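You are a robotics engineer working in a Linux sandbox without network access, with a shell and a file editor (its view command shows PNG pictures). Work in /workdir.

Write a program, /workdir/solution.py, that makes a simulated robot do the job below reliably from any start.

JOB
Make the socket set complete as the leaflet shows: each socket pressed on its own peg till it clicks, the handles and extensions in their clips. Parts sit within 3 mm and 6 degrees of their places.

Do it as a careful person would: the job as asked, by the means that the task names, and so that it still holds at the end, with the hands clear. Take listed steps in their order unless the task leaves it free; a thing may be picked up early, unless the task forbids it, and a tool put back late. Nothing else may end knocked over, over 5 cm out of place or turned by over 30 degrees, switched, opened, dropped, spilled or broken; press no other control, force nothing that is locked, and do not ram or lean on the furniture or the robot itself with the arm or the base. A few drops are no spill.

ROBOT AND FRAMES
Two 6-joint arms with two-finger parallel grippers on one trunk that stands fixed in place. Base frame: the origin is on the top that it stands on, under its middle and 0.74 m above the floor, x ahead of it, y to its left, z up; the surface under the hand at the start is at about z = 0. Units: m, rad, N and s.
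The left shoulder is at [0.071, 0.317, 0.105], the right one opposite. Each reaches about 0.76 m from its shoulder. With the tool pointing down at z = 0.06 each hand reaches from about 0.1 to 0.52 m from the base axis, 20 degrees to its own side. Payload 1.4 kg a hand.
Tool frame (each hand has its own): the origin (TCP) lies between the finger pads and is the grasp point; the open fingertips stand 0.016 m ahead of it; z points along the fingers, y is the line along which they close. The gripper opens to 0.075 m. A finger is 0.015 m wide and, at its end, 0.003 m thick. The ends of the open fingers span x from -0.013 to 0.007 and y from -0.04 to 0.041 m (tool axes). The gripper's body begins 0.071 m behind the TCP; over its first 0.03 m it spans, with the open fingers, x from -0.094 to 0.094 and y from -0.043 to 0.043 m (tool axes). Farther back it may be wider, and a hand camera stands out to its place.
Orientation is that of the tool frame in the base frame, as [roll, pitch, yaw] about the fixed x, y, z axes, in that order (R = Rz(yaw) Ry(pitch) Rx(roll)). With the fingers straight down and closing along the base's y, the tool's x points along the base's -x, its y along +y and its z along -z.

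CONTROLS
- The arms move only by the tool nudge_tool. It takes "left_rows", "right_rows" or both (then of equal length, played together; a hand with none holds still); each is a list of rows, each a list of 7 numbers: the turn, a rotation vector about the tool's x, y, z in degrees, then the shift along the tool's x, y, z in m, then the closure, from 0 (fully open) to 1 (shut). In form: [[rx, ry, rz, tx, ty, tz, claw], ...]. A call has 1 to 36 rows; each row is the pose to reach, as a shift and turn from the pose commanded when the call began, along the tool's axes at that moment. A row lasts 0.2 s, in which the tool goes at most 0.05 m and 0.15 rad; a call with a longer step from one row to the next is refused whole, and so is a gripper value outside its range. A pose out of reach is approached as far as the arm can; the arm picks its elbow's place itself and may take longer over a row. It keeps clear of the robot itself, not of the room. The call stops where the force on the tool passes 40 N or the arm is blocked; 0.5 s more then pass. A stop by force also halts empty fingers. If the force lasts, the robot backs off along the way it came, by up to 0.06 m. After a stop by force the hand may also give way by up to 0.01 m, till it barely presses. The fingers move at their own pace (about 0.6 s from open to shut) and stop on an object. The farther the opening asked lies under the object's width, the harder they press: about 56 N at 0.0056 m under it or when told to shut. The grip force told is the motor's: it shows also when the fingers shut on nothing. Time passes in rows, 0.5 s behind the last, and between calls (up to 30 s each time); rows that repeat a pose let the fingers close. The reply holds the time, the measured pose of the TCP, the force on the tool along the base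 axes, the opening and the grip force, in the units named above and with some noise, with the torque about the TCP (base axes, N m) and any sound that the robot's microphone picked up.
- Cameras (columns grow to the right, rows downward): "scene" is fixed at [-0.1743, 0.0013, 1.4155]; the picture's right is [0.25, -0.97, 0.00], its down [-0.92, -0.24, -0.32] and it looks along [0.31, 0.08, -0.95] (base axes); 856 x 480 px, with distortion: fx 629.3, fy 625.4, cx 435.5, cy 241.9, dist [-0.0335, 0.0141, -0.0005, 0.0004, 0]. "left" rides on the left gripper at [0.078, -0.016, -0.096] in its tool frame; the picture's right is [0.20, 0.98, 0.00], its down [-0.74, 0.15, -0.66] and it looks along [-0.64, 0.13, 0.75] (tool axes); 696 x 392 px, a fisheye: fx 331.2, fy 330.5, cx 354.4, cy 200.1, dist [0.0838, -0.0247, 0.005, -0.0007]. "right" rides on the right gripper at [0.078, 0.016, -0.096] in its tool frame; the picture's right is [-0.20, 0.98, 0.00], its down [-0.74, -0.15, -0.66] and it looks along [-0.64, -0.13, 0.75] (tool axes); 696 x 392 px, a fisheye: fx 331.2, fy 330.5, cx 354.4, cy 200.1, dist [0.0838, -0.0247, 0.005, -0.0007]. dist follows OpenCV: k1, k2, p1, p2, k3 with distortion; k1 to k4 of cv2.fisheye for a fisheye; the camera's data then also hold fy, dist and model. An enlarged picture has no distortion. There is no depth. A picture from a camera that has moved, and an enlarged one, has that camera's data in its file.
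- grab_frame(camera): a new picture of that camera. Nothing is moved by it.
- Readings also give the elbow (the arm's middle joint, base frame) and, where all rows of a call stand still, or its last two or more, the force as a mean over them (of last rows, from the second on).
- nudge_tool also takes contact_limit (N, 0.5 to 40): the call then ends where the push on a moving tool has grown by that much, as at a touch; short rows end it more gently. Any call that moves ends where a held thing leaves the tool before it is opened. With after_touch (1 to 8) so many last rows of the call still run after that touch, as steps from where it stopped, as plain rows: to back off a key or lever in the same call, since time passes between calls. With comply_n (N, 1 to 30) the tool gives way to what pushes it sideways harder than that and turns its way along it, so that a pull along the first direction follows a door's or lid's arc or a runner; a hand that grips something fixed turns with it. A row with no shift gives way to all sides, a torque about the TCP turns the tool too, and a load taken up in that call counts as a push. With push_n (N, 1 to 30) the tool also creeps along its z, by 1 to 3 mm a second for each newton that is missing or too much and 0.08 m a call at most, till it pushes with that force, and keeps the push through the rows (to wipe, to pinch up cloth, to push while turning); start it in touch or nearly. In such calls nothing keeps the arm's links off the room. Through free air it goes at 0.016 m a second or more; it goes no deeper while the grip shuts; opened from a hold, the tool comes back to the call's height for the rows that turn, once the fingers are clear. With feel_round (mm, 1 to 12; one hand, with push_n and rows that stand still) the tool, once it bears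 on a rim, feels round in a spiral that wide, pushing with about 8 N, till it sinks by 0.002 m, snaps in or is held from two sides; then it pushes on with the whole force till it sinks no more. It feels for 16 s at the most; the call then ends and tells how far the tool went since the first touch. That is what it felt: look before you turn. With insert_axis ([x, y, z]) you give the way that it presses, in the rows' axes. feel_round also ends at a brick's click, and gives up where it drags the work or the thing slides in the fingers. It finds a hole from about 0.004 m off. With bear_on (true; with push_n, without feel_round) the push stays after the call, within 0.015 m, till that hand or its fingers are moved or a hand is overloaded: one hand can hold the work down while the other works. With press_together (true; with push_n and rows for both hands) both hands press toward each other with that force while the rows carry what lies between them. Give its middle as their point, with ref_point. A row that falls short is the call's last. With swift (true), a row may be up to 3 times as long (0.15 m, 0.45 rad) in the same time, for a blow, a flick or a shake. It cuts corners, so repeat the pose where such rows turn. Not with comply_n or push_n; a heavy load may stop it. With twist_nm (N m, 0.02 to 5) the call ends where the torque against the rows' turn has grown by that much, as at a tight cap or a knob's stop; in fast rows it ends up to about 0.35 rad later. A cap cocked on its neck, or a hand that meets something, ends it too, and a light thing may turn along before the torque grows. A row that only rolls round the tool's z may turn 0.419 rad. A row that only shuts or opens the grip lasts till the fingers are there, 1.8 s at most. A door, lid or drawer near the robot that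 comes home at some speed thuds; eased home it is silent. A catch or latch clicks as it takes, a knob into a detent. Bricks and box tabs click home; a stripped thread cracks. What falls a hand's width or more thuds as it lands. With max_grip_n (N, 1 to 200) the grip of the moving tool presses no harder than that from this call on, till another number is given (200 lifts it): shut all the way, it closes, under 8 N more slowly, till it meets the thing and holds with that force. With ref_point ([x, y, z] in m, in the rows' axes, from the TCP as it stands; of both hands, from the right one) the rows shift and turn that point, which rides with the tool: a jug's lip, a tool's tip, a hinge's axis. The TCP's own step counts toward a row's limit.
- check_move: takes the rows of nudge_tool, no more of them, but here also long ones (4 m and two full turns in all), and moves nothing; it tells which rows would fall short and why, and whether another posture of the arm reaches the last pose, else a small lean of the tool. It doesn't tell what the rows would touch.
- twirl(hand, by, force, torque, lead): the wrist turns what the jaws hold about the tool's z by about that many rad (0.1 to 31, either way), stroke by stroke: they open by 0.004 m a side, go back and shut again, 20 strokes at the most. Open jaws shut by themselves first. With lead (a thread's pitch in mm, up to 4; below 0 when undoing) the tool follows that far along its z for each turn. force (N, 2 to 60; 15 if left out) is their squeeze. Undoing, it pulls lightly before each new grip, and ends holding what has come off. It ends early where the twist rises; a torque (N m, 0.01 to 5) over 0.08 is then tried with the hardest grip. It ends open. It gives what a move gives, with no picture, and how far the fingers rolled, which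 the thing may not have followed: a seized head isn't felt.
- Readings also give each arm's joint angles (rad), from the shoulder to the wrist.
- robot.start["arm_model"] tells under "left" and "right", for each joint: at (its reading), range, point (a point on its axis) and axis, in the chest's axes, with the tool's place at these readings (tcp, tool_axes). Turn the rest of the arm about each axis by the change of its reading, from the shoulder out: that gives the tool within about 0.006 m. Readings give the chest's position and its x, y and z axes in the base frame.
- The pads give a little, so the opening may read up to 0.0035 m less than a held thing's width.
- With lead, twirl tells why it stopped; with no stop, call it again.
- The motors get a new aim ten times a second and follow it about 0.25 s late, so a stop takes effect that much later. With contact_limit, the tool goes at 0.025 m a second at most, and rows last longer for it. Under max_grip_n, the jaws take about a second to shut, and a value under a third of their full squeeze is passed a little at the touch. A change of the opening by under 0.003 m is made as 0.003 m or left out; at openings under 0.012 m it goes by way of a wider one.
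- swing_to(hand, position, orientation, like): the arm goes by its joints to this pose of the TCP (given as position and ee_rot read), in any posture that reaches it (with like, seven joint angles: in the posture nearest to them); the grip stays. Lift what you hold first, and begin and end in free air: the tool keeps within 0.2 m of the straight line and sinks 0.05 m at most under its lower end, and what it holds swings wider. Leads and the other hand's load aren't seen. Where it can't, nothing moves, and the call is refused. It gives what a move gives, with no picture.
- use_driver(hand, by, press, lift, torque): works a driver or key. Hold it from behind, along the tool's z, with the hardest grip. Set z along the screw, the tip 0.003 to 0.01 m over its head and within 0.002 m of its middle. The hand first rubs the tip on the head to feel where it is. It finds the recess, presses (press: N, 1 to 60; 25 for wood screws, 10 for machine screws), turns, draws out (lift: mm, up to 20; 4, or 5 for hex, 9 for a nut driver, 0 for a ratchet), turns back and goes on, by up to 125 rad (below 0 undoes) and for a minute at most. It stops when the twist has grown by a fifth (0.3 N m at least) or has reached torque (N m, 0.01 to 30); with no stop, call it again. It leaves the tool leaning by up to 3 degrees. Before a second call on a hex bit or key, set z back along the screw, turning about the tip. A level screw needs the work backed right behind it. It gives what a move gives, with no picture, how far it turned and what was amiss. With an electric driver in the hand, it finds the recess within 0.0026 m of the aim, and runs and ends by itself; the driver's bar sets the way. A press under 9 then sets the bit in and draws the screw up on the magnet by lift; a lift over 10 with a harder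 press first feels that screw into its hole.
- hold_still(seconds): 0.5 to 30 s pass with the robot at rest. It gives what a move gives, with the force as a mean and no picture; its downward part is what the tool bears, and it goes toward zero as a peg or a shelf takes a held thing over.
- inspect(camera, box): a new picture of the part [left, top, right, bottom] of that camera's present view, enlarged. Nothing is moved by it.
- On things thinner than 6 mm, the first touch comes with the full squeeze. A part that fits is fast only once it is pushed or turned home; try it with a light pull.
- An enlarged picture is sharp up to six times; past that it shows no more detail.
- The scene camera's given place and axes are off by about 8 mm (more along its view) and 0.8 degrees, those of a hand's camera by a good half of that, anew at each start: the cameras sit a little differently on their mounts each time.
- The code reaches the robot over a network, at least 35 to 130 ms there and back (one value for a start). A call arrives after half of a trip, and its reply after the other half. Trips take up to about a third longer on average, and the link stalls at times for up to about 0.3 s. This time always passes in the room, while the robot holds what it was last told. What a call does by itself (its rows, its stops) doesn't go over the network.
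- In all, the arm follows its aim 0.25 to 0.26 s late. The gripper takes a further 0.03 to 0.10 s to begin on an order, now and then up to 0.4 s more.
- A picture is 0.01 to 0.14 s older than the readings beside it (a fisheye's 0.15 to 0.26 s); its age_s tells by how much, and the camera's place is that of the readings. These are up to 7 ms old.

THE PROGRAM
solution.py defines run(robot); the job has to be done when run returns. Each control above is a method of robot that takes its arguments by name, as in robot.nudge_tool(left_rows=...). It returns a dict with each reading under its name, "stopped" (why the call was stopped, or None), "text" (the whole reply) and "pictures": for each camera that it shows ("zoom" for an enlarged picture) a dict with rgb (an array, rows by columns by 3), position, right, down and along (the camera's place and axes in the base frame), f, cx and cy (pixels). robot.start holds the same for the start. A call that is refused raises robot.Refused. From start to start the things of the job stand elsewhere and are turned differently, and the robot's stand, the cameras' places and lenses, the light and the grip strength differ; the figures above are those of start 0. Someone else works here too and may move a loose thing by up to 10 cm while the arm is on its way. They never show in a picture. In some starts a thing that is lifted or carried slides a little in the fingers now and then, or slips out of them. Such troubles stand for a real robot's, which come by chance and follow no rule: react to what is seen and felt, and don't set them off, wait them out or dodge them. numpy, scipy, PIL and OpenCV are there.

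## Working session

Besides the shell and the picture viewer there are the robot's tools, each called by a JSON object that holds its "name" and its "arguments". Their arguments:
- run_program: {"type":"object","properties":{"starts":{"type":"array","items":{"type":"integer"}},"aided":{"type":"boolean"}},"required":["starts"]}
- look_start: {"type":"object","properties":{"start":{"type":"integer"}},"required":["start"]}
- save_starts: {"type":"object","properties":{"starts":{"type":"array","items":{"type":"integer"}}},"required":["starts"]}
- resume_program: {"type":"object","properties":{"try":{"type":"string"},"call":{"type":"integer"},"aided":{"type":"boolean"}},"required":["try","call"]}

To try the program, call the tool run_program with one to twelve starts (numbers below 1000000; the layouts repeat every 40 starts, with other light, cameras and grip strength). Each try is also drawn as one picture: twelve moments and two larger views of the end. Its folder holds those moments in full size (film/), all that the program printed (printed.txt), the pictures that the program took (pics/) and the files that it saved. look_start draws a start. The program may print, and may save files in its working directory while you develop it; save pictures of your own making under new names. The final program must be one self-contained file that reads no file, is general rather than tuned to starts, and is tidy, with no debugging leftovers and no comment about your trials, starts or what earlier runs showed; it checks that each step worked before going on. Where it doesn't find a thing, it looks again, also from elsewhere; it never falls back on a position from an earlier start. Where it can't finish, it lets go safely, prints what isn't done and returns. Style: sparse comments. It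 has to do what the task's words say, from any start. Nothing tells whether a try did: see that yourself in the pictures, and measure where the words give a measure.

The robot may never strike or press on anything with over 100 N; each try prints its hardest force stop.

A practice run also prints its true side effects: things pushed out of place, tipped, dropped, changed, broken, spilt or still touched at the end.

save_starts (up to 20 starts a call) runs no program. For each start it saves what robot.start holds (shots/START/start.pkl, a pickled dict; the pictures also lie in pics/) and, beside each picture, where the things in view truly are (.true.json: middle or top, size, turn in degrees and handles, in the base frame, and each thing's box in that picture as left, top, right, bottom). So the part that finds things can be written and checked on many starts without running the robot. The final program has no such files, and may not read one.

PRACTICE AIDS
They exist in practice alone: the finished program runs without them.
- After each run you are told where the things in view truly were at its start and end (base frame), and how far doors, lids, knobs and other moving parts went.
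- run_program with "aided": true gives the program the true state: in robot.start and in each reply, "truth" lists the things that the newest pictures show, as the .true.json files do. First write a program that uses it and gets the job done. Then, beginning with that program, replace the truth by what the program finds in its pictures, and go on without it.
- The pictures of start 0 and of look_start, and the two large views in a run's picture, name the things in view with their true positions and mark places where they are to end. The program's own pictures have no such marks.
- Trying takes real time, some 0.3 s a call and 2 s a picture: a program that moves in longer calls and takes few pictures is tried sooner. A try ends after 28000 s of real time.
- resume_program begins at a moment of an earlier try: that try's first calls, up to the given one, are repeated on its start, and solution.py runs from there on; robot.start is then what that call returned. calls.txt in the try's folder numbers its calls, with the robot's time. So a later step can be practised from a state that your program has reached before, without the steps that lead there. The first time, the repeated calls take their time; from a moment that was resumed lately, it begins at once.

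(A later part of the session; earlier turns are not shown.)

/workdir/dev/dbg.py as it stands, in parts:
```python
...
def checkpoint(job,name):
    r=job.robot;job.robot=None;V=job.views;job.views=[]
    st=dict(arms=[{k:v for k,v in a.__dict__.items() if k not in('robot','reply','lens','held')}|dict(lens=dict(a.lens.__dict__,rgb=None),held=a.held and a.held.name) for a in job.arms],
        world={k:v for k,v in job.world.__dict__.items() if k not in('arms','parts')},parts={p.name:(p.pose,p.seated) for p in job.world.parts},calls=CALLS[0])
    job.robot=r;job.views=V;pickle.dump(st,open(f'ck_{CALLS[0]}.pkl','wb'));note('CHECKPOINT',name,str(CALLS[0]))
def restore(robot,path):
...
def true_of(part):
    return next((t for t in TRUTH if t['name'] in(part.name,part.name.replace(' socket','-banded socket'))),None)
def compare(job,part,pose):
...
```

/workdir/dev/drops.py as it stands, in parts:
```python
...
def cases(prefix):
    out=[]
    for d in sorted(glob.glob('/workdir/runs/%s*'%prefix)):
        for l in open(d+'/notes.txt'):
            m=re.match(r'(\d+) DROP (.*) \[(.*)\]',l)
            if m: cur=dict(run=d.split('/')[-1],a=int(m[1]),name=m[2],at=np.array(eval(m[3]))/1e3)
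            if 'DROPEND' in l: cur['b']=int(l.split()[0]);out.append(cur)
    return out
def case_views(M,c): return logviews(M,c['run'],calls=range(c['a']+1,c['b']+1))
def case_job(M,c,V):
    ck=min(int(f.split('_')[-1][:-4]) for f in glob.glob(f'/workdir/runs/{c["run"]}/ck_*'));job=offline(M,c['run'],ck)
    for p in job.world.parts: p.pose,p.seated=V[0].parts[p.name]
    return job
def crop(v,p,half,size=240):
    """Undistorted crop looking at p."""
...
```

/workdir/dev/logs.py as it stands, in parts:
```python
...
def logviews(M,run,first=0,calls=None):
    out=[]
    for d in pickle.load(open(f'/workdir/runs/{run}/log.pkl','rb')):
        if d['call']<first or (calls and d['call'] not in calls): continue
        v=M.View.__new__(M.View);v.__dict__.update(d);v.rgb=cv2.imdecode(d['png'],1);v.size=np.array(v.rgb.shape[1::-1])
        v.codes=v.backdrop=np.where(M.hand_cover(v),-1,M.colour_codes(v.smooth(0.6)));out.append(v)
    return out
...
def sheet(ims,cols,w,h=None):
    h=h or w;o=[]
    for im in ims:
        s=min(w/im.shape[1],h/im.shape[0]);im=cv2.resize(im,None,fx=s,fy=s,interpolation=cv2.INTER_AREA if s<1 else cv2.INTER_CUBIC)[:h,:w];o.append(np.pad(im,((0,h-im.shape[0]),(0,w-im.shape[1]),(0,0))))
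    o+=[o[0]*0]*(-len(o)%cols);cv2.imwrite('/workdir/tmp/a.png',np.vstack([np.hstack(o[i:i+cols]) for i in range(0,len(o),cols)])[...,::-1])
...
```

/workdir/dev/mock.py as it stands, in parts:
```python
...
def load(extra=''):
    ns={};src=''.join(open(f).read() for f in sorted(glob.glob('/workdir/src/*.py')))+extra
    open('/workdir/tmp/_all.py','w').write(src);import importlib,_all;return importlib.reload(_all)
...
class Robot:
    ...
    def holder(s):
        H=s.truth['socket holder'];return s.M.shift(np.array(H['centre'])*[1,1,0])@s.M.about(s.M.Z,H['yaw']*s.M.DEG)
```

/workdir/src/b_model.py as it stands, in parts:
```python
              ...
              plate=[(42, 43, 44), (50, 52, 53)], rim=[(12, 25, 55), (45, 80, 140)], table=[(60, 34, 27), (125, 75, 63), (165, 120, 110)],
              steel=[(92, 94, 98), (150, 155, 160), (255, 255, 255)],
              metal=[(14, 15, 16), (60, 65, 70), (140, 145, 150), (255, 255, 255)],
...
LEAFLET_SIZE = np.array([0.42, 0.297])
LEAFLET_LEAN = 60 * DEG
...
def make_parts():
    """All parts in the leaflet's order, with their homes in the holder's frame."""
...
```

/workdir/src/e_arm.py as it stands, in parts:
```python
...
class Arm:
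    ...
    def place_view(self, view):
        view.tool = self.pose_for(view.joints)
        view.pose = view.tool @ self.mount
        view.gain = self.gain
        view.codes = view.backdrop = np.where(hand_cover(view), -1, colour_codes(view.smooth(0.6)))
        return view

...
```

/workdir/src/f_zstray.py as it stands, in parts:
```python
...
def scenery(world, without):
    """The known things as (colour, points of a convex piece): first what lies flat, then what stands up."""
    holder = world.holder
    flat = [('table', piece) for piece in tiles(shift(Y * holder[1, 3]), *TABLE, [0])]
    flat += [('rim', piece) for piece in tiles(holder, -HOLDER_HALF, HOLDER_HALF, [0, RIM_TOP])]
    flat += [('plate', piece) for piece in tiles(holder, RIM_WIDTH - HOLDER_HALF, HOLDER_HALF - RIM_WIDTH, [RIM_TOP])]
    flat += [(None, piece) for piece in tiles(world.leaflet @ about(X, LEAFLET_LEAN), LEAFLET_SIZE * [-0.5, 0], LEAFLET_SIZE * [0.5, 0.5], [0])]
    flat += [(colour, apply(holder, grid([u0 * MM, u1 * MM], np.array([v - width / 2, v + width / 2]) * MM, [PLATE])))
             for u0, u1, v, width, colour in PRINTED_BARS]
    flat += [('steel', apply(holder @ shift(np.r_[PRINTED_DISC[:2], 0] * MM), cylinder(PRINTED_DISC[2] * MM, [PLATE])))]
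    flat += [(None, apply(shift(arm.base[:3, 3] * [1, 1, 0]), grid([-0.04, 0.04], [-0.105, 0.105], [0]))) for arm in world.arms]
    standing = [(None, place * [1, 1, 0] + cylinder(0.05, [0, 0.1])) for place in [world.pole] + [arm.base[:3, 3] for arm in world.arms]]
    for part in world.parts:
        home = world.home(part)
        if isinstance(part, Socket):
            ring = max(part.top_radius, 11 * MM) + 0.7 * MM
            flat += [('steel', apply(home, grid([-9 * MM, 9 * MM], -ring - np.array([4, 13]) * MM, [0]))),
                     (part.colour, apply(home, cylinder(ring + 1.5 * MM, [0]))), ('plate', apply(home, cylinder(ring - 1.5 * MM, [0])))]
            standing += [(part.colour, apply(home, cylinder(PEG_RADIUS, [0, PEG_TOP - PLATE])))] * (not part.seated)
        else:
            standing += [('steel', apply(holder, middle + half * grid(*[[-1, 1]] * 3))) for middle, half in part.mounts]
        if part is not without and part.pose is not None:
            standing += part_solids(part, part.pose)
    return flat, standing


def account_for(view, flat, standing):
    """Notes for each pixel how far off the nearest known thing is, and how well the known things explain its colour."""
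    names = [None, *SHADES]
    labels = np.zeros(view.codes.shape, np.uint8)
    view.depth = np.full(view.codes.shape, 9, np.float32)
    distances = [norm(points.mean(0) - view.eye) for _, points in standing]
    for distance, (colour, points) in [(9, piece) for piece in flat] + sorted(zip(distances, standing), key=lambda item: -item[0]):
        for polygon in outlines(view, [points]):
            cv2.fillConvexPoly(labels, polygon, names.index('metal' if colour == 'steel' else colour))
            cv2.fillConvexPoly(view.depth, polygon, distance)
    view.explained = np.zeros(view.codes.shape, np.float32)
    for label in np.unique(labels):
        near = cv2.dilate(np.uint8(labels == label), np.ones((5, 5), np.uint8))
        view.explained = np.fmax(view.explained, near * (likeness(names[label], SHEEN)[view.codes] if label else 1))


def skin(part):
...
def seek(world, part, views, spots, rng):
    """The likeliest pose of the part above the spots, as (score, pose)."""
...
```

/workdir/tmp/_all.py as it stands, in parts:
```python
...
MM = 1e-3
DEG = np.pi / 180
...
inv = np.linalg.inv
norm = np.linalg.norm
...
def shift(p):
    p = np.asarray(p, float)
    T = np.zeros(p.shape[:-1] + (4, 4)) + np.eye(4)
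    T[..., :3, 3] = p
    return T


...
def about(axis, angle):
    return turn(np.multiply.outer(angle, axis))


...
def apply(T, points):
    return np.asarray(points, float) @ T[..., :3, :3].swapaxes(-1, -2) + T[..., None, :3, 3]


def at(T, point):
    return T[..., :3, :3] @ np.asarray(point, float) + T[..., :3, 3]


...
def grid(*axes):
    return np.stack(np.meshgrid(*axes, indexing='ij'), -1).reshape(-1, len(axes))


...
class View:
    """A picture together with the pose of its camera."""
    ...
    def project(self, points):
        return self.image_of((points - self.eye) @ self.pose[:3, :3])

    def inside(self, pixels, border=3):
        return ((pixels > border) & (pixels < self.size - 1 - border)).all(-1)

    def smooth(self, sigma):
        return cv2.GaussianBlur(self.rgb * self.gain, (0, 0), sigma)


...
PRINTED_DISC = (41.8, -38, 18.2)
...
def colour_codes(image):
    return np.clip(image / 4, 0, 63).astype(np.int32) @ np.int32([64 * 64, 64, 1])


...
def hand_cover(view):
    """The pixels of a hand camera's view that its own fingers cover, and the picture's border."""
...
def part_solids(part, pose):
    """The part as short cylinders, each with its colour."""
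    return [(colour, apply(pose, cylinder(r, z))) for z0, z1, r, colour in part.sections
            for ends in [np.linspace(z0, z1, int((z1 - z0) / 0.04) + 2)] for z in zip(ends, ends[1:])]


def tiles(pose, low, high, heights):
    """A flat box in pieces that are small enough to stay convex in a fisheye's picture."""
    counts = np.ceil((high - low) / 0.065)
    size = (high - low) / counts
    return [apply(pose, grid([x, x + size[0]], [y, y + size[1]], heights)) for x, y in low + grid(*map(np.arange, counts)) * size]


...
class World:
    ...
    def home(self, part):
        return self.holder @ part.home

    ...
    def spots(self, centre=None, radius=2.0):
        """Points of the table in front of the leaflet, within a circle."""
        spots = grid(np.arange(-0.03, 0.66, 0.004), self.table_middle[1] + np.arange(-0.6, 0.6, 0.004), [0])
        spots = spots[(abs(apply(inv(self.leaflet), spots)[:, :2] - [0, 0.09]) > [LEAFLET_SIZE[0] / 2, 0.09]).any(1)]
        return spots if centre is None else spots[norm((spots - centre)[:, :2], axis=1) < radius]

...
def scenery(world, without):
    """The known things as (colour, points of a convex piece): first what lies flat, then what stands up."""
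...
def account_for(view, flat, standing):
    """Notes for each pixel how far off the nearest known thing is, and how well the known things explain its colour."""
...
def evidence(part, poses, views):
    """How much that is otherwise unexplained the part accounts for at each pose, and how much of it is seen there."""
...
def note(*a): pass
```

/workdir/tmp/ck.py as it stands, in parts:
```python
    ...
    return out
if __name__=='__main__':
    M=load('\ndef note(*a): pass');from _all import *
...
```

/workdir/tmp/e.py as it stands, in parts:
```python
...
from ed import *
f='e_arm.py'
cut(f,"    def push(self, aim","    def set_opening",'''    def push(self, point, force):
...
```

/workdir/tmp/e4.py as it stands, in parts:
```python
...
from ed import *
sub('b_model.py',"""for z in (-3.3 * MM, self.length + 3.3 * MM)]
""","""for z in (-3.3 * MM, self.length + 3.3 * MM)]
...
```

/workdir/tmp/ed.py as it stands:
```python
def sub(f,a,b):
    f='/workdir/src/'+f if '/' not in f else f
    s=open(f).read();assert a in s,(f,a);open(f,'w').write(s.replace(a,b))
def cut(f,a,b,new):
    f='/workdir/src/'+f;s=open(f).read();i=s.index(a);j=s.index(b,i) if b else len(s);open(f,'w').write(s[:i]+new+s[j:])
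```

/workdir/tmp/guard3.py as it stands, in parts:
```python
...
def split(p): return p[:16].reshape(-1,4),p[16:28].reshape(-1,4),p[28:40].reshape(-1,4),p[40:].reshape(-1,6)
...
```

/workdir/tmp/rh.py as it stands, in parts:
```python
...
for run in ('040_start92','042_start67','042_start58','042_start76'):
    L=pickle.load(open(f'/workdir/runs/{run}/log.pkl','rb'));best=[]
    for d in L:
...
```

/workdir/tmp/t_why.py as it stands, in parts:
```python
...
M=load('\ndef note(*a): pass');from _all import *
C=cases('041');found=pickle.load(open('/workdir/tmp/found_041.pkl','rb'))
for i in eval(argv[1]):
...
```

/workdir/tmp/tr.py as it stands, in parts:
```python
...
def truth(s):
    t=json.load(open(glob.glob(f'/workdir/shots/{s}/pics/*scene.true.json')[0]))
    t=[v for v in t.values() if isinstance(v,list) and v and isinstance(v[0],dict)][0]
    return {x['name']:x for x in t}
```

```bash
cd /workdir; for s in 76 67 58; do grep "seek \(short\|long\)" runs/042_start$s/notes.txt | sed 's/\.0\b//g; s/, /,/g; s/  */ /g' | head -8 | cut -c1-100; done; cat > tmp/fp.py <<'E'
from sys import path,argv;path[:0]=['/workdir/dev']
from drops import *
M=load('\ndef note(*a): pass');from _all import *
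ims=[]
for run,a,b,p,name in (('042_start76',770,794,[557.9,-60.9,23.2],'short extension'),('042_start58',900,937,[530.3,-76.7,15.0],'long extension'),('042_start76',728,750,None,'short extension'),('042_start58',755,775,None,'long extension')):
    V=logviews(M,run,calls=range(a,b+1));job=case_job(M,dict(run=run),V);w=job.world;P=next(q for q in w.parts if q.name==name)
    p=np.array(p)*MM if p else at(w.home(P),Z*P.length/2)
    v=min([v for v in V if v.inside(v.project(p),40) and v.codes[tuple(v.project(p).astype(int)[::-1])]>=0],key=lambda v:norm(v.eye-p))
    im,pr=crop(v,p,.12,380);ims.append(im);account_for(v,*scenery(w,P));v.rgb=np.dstack([255*(1-v.explained)]*3)/v.gain;ims.append(crop(v,p,.12,380)[0])
sheet(ims,4,380)
E
python tmp/fp.py
```

```text
746 seek short extension [10,9] [279.8,-35.5,27.1] [0.1,1,-0.2]
782 seek short extension [21.4,22.2] [566.1,-60.7,21.5] [1,-0.1,0.2]
794 seek short extension [33.1,32.1] [557.9,-60.9,23.2] [-0.9,0.1,-0.4]
628 seek short extension [15.8,14.1] [384.3,128.4,27.7] [0.9,-0.4,-0.2]
636 seek short extension [14.8,16.5] [352.2,60.7,24.9] [-0.1,1,0]
668 seek short extension [11,13.1] [351.5,61,24.6] [-0.1,1,0]
764 seek short extension [24.2,27] [560.2,-106.4,27.2] [-0.9,0.1,-0.5]
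776 seek short extension [31.3,31.8] [566.1,-101,20.2] [-0.9,0,-0.3]
612 seek short extension [42.6,41.9] [249.9,19.7,22.3] [0.5,0.9,-0.1]
620 seek short extension [47.8,45.2] [245.6,11.9,26.2] [-0.5,-0.9,0]
645 seek short extension [50.7,44.1] [252.3,535,12] [0.8,0.6,-0.1]
653 seek short extension [52.9,47.2] [251.1,534.1,11.2] [0.7,0.7,-0.1]
771 seek long extension [25.1,25.6] [243.1,286.9,22] [-0.1,-1,-0]
784 seek long extension [21.2,19.8] [226,289.8,34.6] [-0.2,-1,0.1]
817 seek long extension [20.7,19.3] [226.4,288.9,36.1] [-0.2,-1,0.1]
829 seek long extension [20.2,19.2] [226.6,289,35.1] [-0.2,-1,0.1]
```

View /workdir/tmp/a.png

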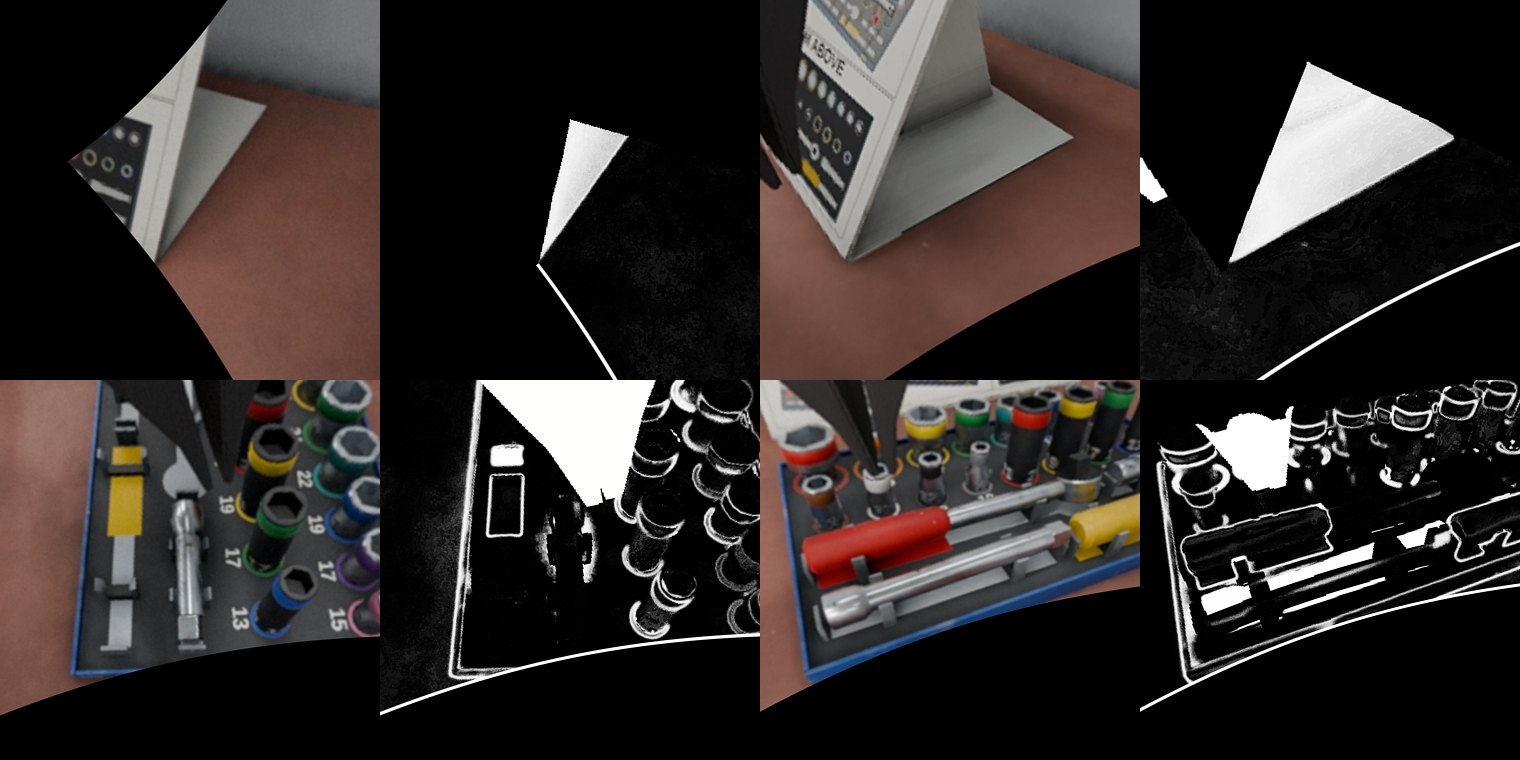

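```bash
cd /workdir; python - <<'E'
import sys;sys.path[:0]=['/workdir/tmp']
from ed import *
sub('b_model.py',"              steel=[(92,","              bar=[(120, 122, 125), (160, 163, 165)], clip=[(35, 36, 38), (80, 83, 87)],\n              steel=[(92,")
sub('f_zstray.py','''    flat += [(None, piece) for piece in tiles(world.leaflet @ about(X, LEAFLET_LEAN), LEAFLET_SIZE * [-0.5, 0], LEAFLET_SIZE * [0.5, 0.5], [0])]
    flat += [(colour, apply(holder, grid(''','''    flat += [(None, piece) for lean in (0, LEAFLET_LEAN)
             for piece in tiles(world.leaflet @ about(X, lean), LEAFLET_SIZE * [-0.51, 0], LEAFLET_SIZE * [0.51, 0.7], [0])]
    flat += [('bar' if colour == 'steel' else colour, apply(holder, grid(''')
sub('f_zstray.py',"flat += [('steel', apply(holder @ shift(np.r_[PRINTED_DISC","flat += [('bar', apply(holder @ shift(np.r_[PRINTED_DISC")
sub('f_zstray.py',"standing += [('steel', apply(holder, middle","standing += [('clip', apply(holder, middle")
sub('f_zstray.py','''if label else 1))
''','''if label else 1))
    view.explained = cv2.morphologyEx(view.explained, cv2.MORPH_CLOSE, np.ones((3, 3), np.uint8))
''')
sub('e_arm.py',"np.where(hand_cover(view), -1, colour_codes(view.smooth(0.6)))","np.where(hand_cover(view), np.int32(-1), colour_codes(view.smooth(0.6)))")
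E
cat > tmp/mkcases.py <<'E'
"""Collects the finds of runs as small cases: views, world, truth."""
from sys import path,argv;path[:0]=['/workdir/dev']
from drops import *;import os,json
M=load('\ndef note(*a): pass');from _all import *
os.makedirs('/workdir/tmp/cases',exist_ok=True)
def dump(tag,run,name,V,centre,extra={}):
    tr=next((t for t in V[-1].truth if t['name'] in(name,name.replace(' socket','-banded socket'))),None);H=next((t for v in V[::-1] for t in v.truth if 'holder' in t['name']),None);true=None
    if tr and H:
        A=V[0].holder@inv(shift(np.array(H['centre'])*[1,1,0])@about(Z,H['yaw']*DEG));true=(at(A,tr['centre']),tr['tilt'],tr['yaw'])
    for v in V:
        for k in('rgb','codes','backdrop','truth'): del v.__dict__[k]
    V[0].parts.update(extra);pickle.dump(dict(run=run,name=name,V=[v.__dict__ for v in V],at=centre,true=true),open(f'/workdir/tmp/cases/{tag}.pkl','wb'))
if argv[1]=='041':
    C=cases('041');found=pickle.load(open('/workdir/tmp/found_041.pkl','rb'))
    for i,c in enumerate(C):
        V=case_views(M,c);ex={C[j]['name']:(found[j][1],False) for j in range(i) if C[j]['run']==c['run'] and j!=28 and V[0].parts[C[j]['name']][0] is None}
        dump(f'a{i:02d}',c['run'],c['name'],V,c['at'],ex)
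else:
  for d in sorted(glob.glob(f'/workdir/runs/{argv[1]}*')):
    if not os.path.exists(d+'/log.pkl'): continue
    run=d.split('/')[-1];L=[re.sub(' +',' ',l.strip()) for l in open(d+'/notes.txt')];start=0;seeks=[]
    for l in L+['9999 LEG']:
        c,_,t=l.partition(' ');c=int(c)
        if t.startswith('seek'): seeks.append((c,t[5:t.index(' [')],eval('['+t.split('] [')[1]+']')))
        elif t.startswith(('LEG','TROUBLE','CHECKPOINT','check','width','NO WAY')):
            if seeks:
                s=seeks[min(1,len(seeks)-1)];s=s if s[0]-seeks[0][0]<16 else seeks[0]
                V=[v for v in logviews(M,run,calls=range(start,s[0]+1)) if not v.zoom and not v.held and v.parts[s[1]][0] is None]
                if V: dump(f'{run[1:3]}_{run[-2:]}_{s[0]:04d}',run,s[1],V,np.array(seeks[0][2])*MM)
            seeks=[];start=c
E
cat > tmp/sk2.py <<'E'
from sys import path,argv;path[:0]=['/workdir/dev']
from drops import *;import os
M=load('\ndef note(*a): pass');from _all import *
def get(f):
    c=pickle.load(open(f,'rb'));V=[]
    for d in c['V']:
        v=View.__new__(View);v.__dict__.update(d);v.rgb=cv2.imdecode(d['png'],1);v.codes=v.backdrop=np.where(hand_cover(v),-1,colour_codes(v.smooth(.6)));V.append(v)
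    job=case_job(M,c,V);w=job.world
    for p in w.parts: p.seated&=p.pose is not None
    return c,V,job,next(p for p in w.parts if p.name==c['name'])
if __name__=='__main__':
  F=sorted(glob.glob('/workdir/tmp/cases/*.pkl'));F=[f for f in F if re.search(argv[1],f.split('/')[-1]+' '+pickle.load(open(f,'rb'))['name'])];k,n=(int(argv[2]),2) if len(argv)>2 else (0,1)
  for f in F[k::n]:
    c,V,job,part=get(f);w=job.world;spots=w.spots(c['at'],.12);rng=np.random.default_rng(1)
    s,pose=seek(w,part,V,spots,rng);m=at(pose,Z*part.length/2);e=''
    if c['true']:
        e=f"e{norm(m-c['true'][0])/MM:.0f} "+(f"t{np.degrees(np.arccos(pose[2,2]))-c['true'][1]:.0f}" if isinstance(part,Socket) else f"y{(np.degrees(np.arctan2(pose[1,2],pose[0,2]))-c['true'][2]+180)%360-180:.0f}")
    neg=''
    if os.environ.get('NEG'):
        part.pose=pose;other=next(p for p in make_parts() if p.name==('short extension','grey socket','black socket')[len(V)%3]);neg=f' n{seek(w,other,V,spots,rng)[0]*100:.0f}'
    print(f.split('/')[-1][:-4],part.name.replace(' socket','')[:9],f'{s*100:.0f}',e+neg,end='; ',flush=True)
E
python tmp/mkcases.py 041 & python tmp/mkcases.py 042; wait; ls tmp/cases | wc -l; (NEG=1 python tmp/sk2.py . 0 > tmp/o1 & NEG=1 python tmp/sk2.py . 1 > tmp/o2; wait); cat tmp/o1 tmp/o2
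```

```text
81
42_50_0247 teal 44 e2 t-1 n13; 42_50_0309 teal 55 e3 t2 n13; 42_50_0499 black 53 e3 t8 n7; 42_50_0570 black 51 e2 t4 n9; 42_50_0640 black 62 e2 t1 n6; 42_50_0789 deep blue 37  n30; 42_50_0949 spinner h 52 e2 y2 n30; 42_50_1036 spinner h 55 e2 y3 n15; 42_50_1115 spinner h 62 e1 y2 n7; 42_58_0206 yellow 52 e6 t11 n-2; 42_58_0375 brown 34 e5 t13 n-2; 42_58_0506 deep red 45  n3; 42_58_0653 short ext 51 e2 y2 n7; 42_67_0246 purple 29 e3 t5 n17; 42_67_0360 white 49 e3 t-3 n18; 42_67_0420 white 36 e3 t6 n-0; 42_67_0553 deep yell 51  n5; 42_76_0279 teal 39 e2 t3 n11; 42_76_0453 white 31 e2 t8 n15; 42_76_0523 black 39 e2 t4 n2; 42_76_0654 deep yell 56  n14; a00 red 39 e2 t1 n20; a02 orange 51 e2 t-1 n26; a04 white 36 e4 t-5 n16; a06 grey 34  n33; a08 deep blue 50  n12; a10 orange 39 e2 t-2 n9; a12 black 47 e5 t0 n11; a14 deep gree 39  n22; a16 short ext 38 e5 y-0 n25; a18 black 31 e5 t-2 n20; a20 short ext 44 e10 y21 n22; a22 orange 44 e3 t5 n28; a24 blue 50 e1 t1 n18; a26 black 49 e1 t3 n19; a28 short ext 20 e216 y-107 n21; a30 purple 47 e4 t13 n20; a32 black 43 e2 t-1 n18; a34 ratchet h 33 e9 y1 n15; a36 short ext 51 e2 y4 n9; a38 long exte 50 e3 y2 n-1; 42_50_0278 teal 43 e3 t3 n2; 42_50_0467 black 42 e1 t-1 n13; 42_50_0534 black 50 e2 t6 n7; 42_50_0611 black 56 e2 t6 n8; 42_50_0671 black 37 e3 t2 n-0; 42_50_0833 deep blue 62  n25; 42_50_0990 spinner h 61 e4 y2 n6; 42_50_1073 spinner h 49 e4 y4 n19; 42_58_0175 yellow 51 e2 t4 n13; 42_58_0348 brown 38 e1 t4 n10; 42_58_0474 deep red 47  n29; 42_58_0620 short ext 49 e3 y5 n26; 42_58_0784 long exte 44 e4 y1 n14; 42_67_0273 purple 43 e2 t3 n-0; 42_67_0389 white 52 e3 t-9 n2; 42_67_0520 deep yell 45  n17; 42_67_0636 short ext 37 e2 y-179 n14; 42_76_0310 teal 52 e2 t5 n2; 42_76_0482 white 39 e3 t0 n1; 42_76_0616 deep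 yell 53  n13; 42_76_0746 short ext 29 e3 y-174 n14; a01 red 43 e2 t1 n23; a03 blue 42 e3 t8 n10; a05 black 45 e3 t7 n0; a07 deep gree 37  n49; a09 long exte 51 e1 y0 n30; a11 blue 55 e1 t4 n18; a13 deep red 63  n9; a15 deep blue 62  n17; a17 purple 49 e2 t3 n13; a19 deep yell 59  n14; a21 orange 49 e1 t2 n6; a23 orange 53 e1 t1 n14; a25 white 38 e5 t3 n20; a27 deep gree 36  n22; a29 yellow 42 e2 t-0 n15; a31 white 39 e7 t28 n10; a33 deep red 36  n11; a35 short ext 51 e3 y3 n-5; a37 spinner h 44 e5 y1 n24; 
```

```bash
cd /workdir; awk '$1>=418 && $1<=426' runs/042_start43/notes.txt | grep "VS\| in " | sed 's/  */ /g'; ls runs/042_start43/pics | grep png | awk -F_ '$1>=412 && $1<=432' | tr '\n' ' '; python - <<'E'
import cv2,glob,numpy as np
F=[f for f in sorted(glob.glob('/workdir/runs/042_start43/pics/*.png'))]
print(len(F),F[:2],F[-1])
E
```

```text
418 VS est [-57.6, 19.9, 0.5] true [-59.6, 20.8, 0.0] tilt 0.0 yaw 47.0
420 VS est [-53.7, 21.7, 0.5] true [-59.6, 20.8, 0.0] tilt 0.0 yaw 47.0
421 in [-1.0, -0.8, -1.8]
426 in [1.8, -0.6, -1.2]
416_right.png 422_zoom.png 424_right.png 172 ['/workdir/runs/042_start43/pics/000_left.png', '/workdir/runs/042_start43/pics/000_right.png'] /workdir/runs/042_start43/pics/606_right.png
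```

```bash
cd /workdir; ls runs/042_start43/pics | grep png | awk -F_ '$1>=436 && $1<=480' | tr '\n' ' '; sed -n 408,432p runs/042_start43/calls.txt | awk '{printf "%s %s; ",$1,substr($4,1,4)}'
```

```text
444_left.png 446_left.png 450_right.png 452_right.png 454_right.png 456_right.png 458_right.png 461_right.png 463_right.png 465_right.png 467_right.png 478_right.png 408 grab; 409 nudg; 410 grab; 411 nudg; 412 grab; 413 nudg; 414 grab; 415 nudg; 416 grab; 417 nudg; 418 grab; 419 nudg; 420 grab; 421 nudg; 422 nudg; 423 nudg; 424 nudg; 425 nudg; 426 nudg; 427 nudg; 428 nudg; 429 nudg; 430 nudg; 431 grab; 432 nudg; 
```

```bash
cd /workdir/runs/042_start43/pics; python - <<'E'
import cv2,numpy as np
ims=[cv2.imread(f'{n}_right.png') for n in (461,465,467)]
cv2.imwrite('/workdir/tmp/a.png',np.hstack([cv2.resize(im[:330,130:580],None,fx=1.4,fy=1.4,interpolation=cv2.INTER_CUBIC) for im in ims]))
E
```

```text
(no output)
```

View /workdir/tmp/a.png

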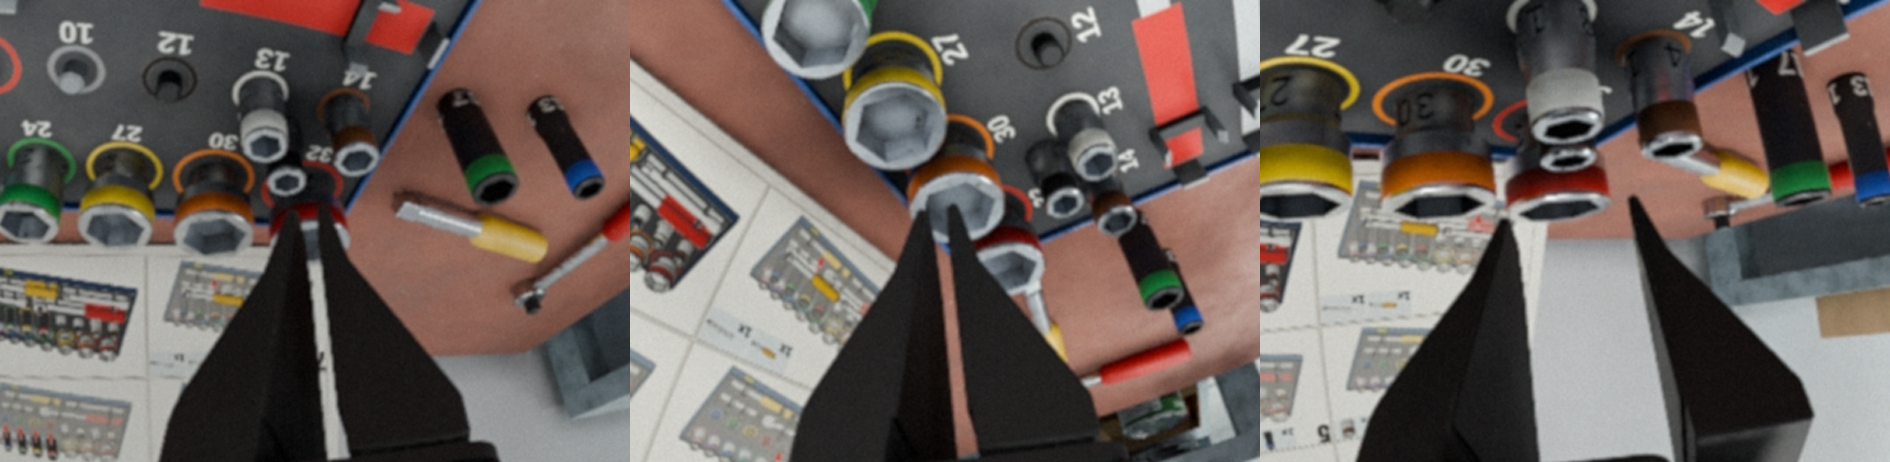

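```bash
cd /workdir; cat > tmp/neg.py <<'E'
from sys import path,argv;path[:0]=['/workdir/tmp']
from sk2 import *
ims=[]
for tag in argv[1].split(','):
    c,V,job,part=get(f'/workdir/tmp/cases/{tag}.pkl');w=job.world;spots=w.spots(c['at'],.12);rng=np.random.default_rng(1)
    part.pose=seek(w,part,V,spots,rng)[1];o=next(p for p in make_parts() if p.name==('short extension','grey socket','black socket')[len(V)%3]);s,pose=seek(w,o,V,spots,rng);m=at(pose,Z*o.length/2)
    v=max(V,key=lambda v:evidence(o,pose[None],[v])[0][0]);im,pr=crop(v,m,.06,230)
    for _,S in part_solids(o,pose): cv2.polylines(im,[cv2.convexHull((pr(S)*16).astype(np.int32))],True,(0,255,0),1,cv2.LINE_AA,4)
    cv2.putText(im,f'{tag} {o.name[:5]} {s:.2f}',(2,12),0,.42,(255,255,0),1);ims.append(im);v.rgb=np.dstack([255*(1-v.explained)]*3)/v.gain;ims.append(crop(v,m,.06,230)[0])
sheet(ims,8,230)
E
python tmp/neg.py 42_50_0789,42_50_0949,42_58_0474,42_58_0620,42_50_0833,a02,a22,a01
```

```text
(no output)
```

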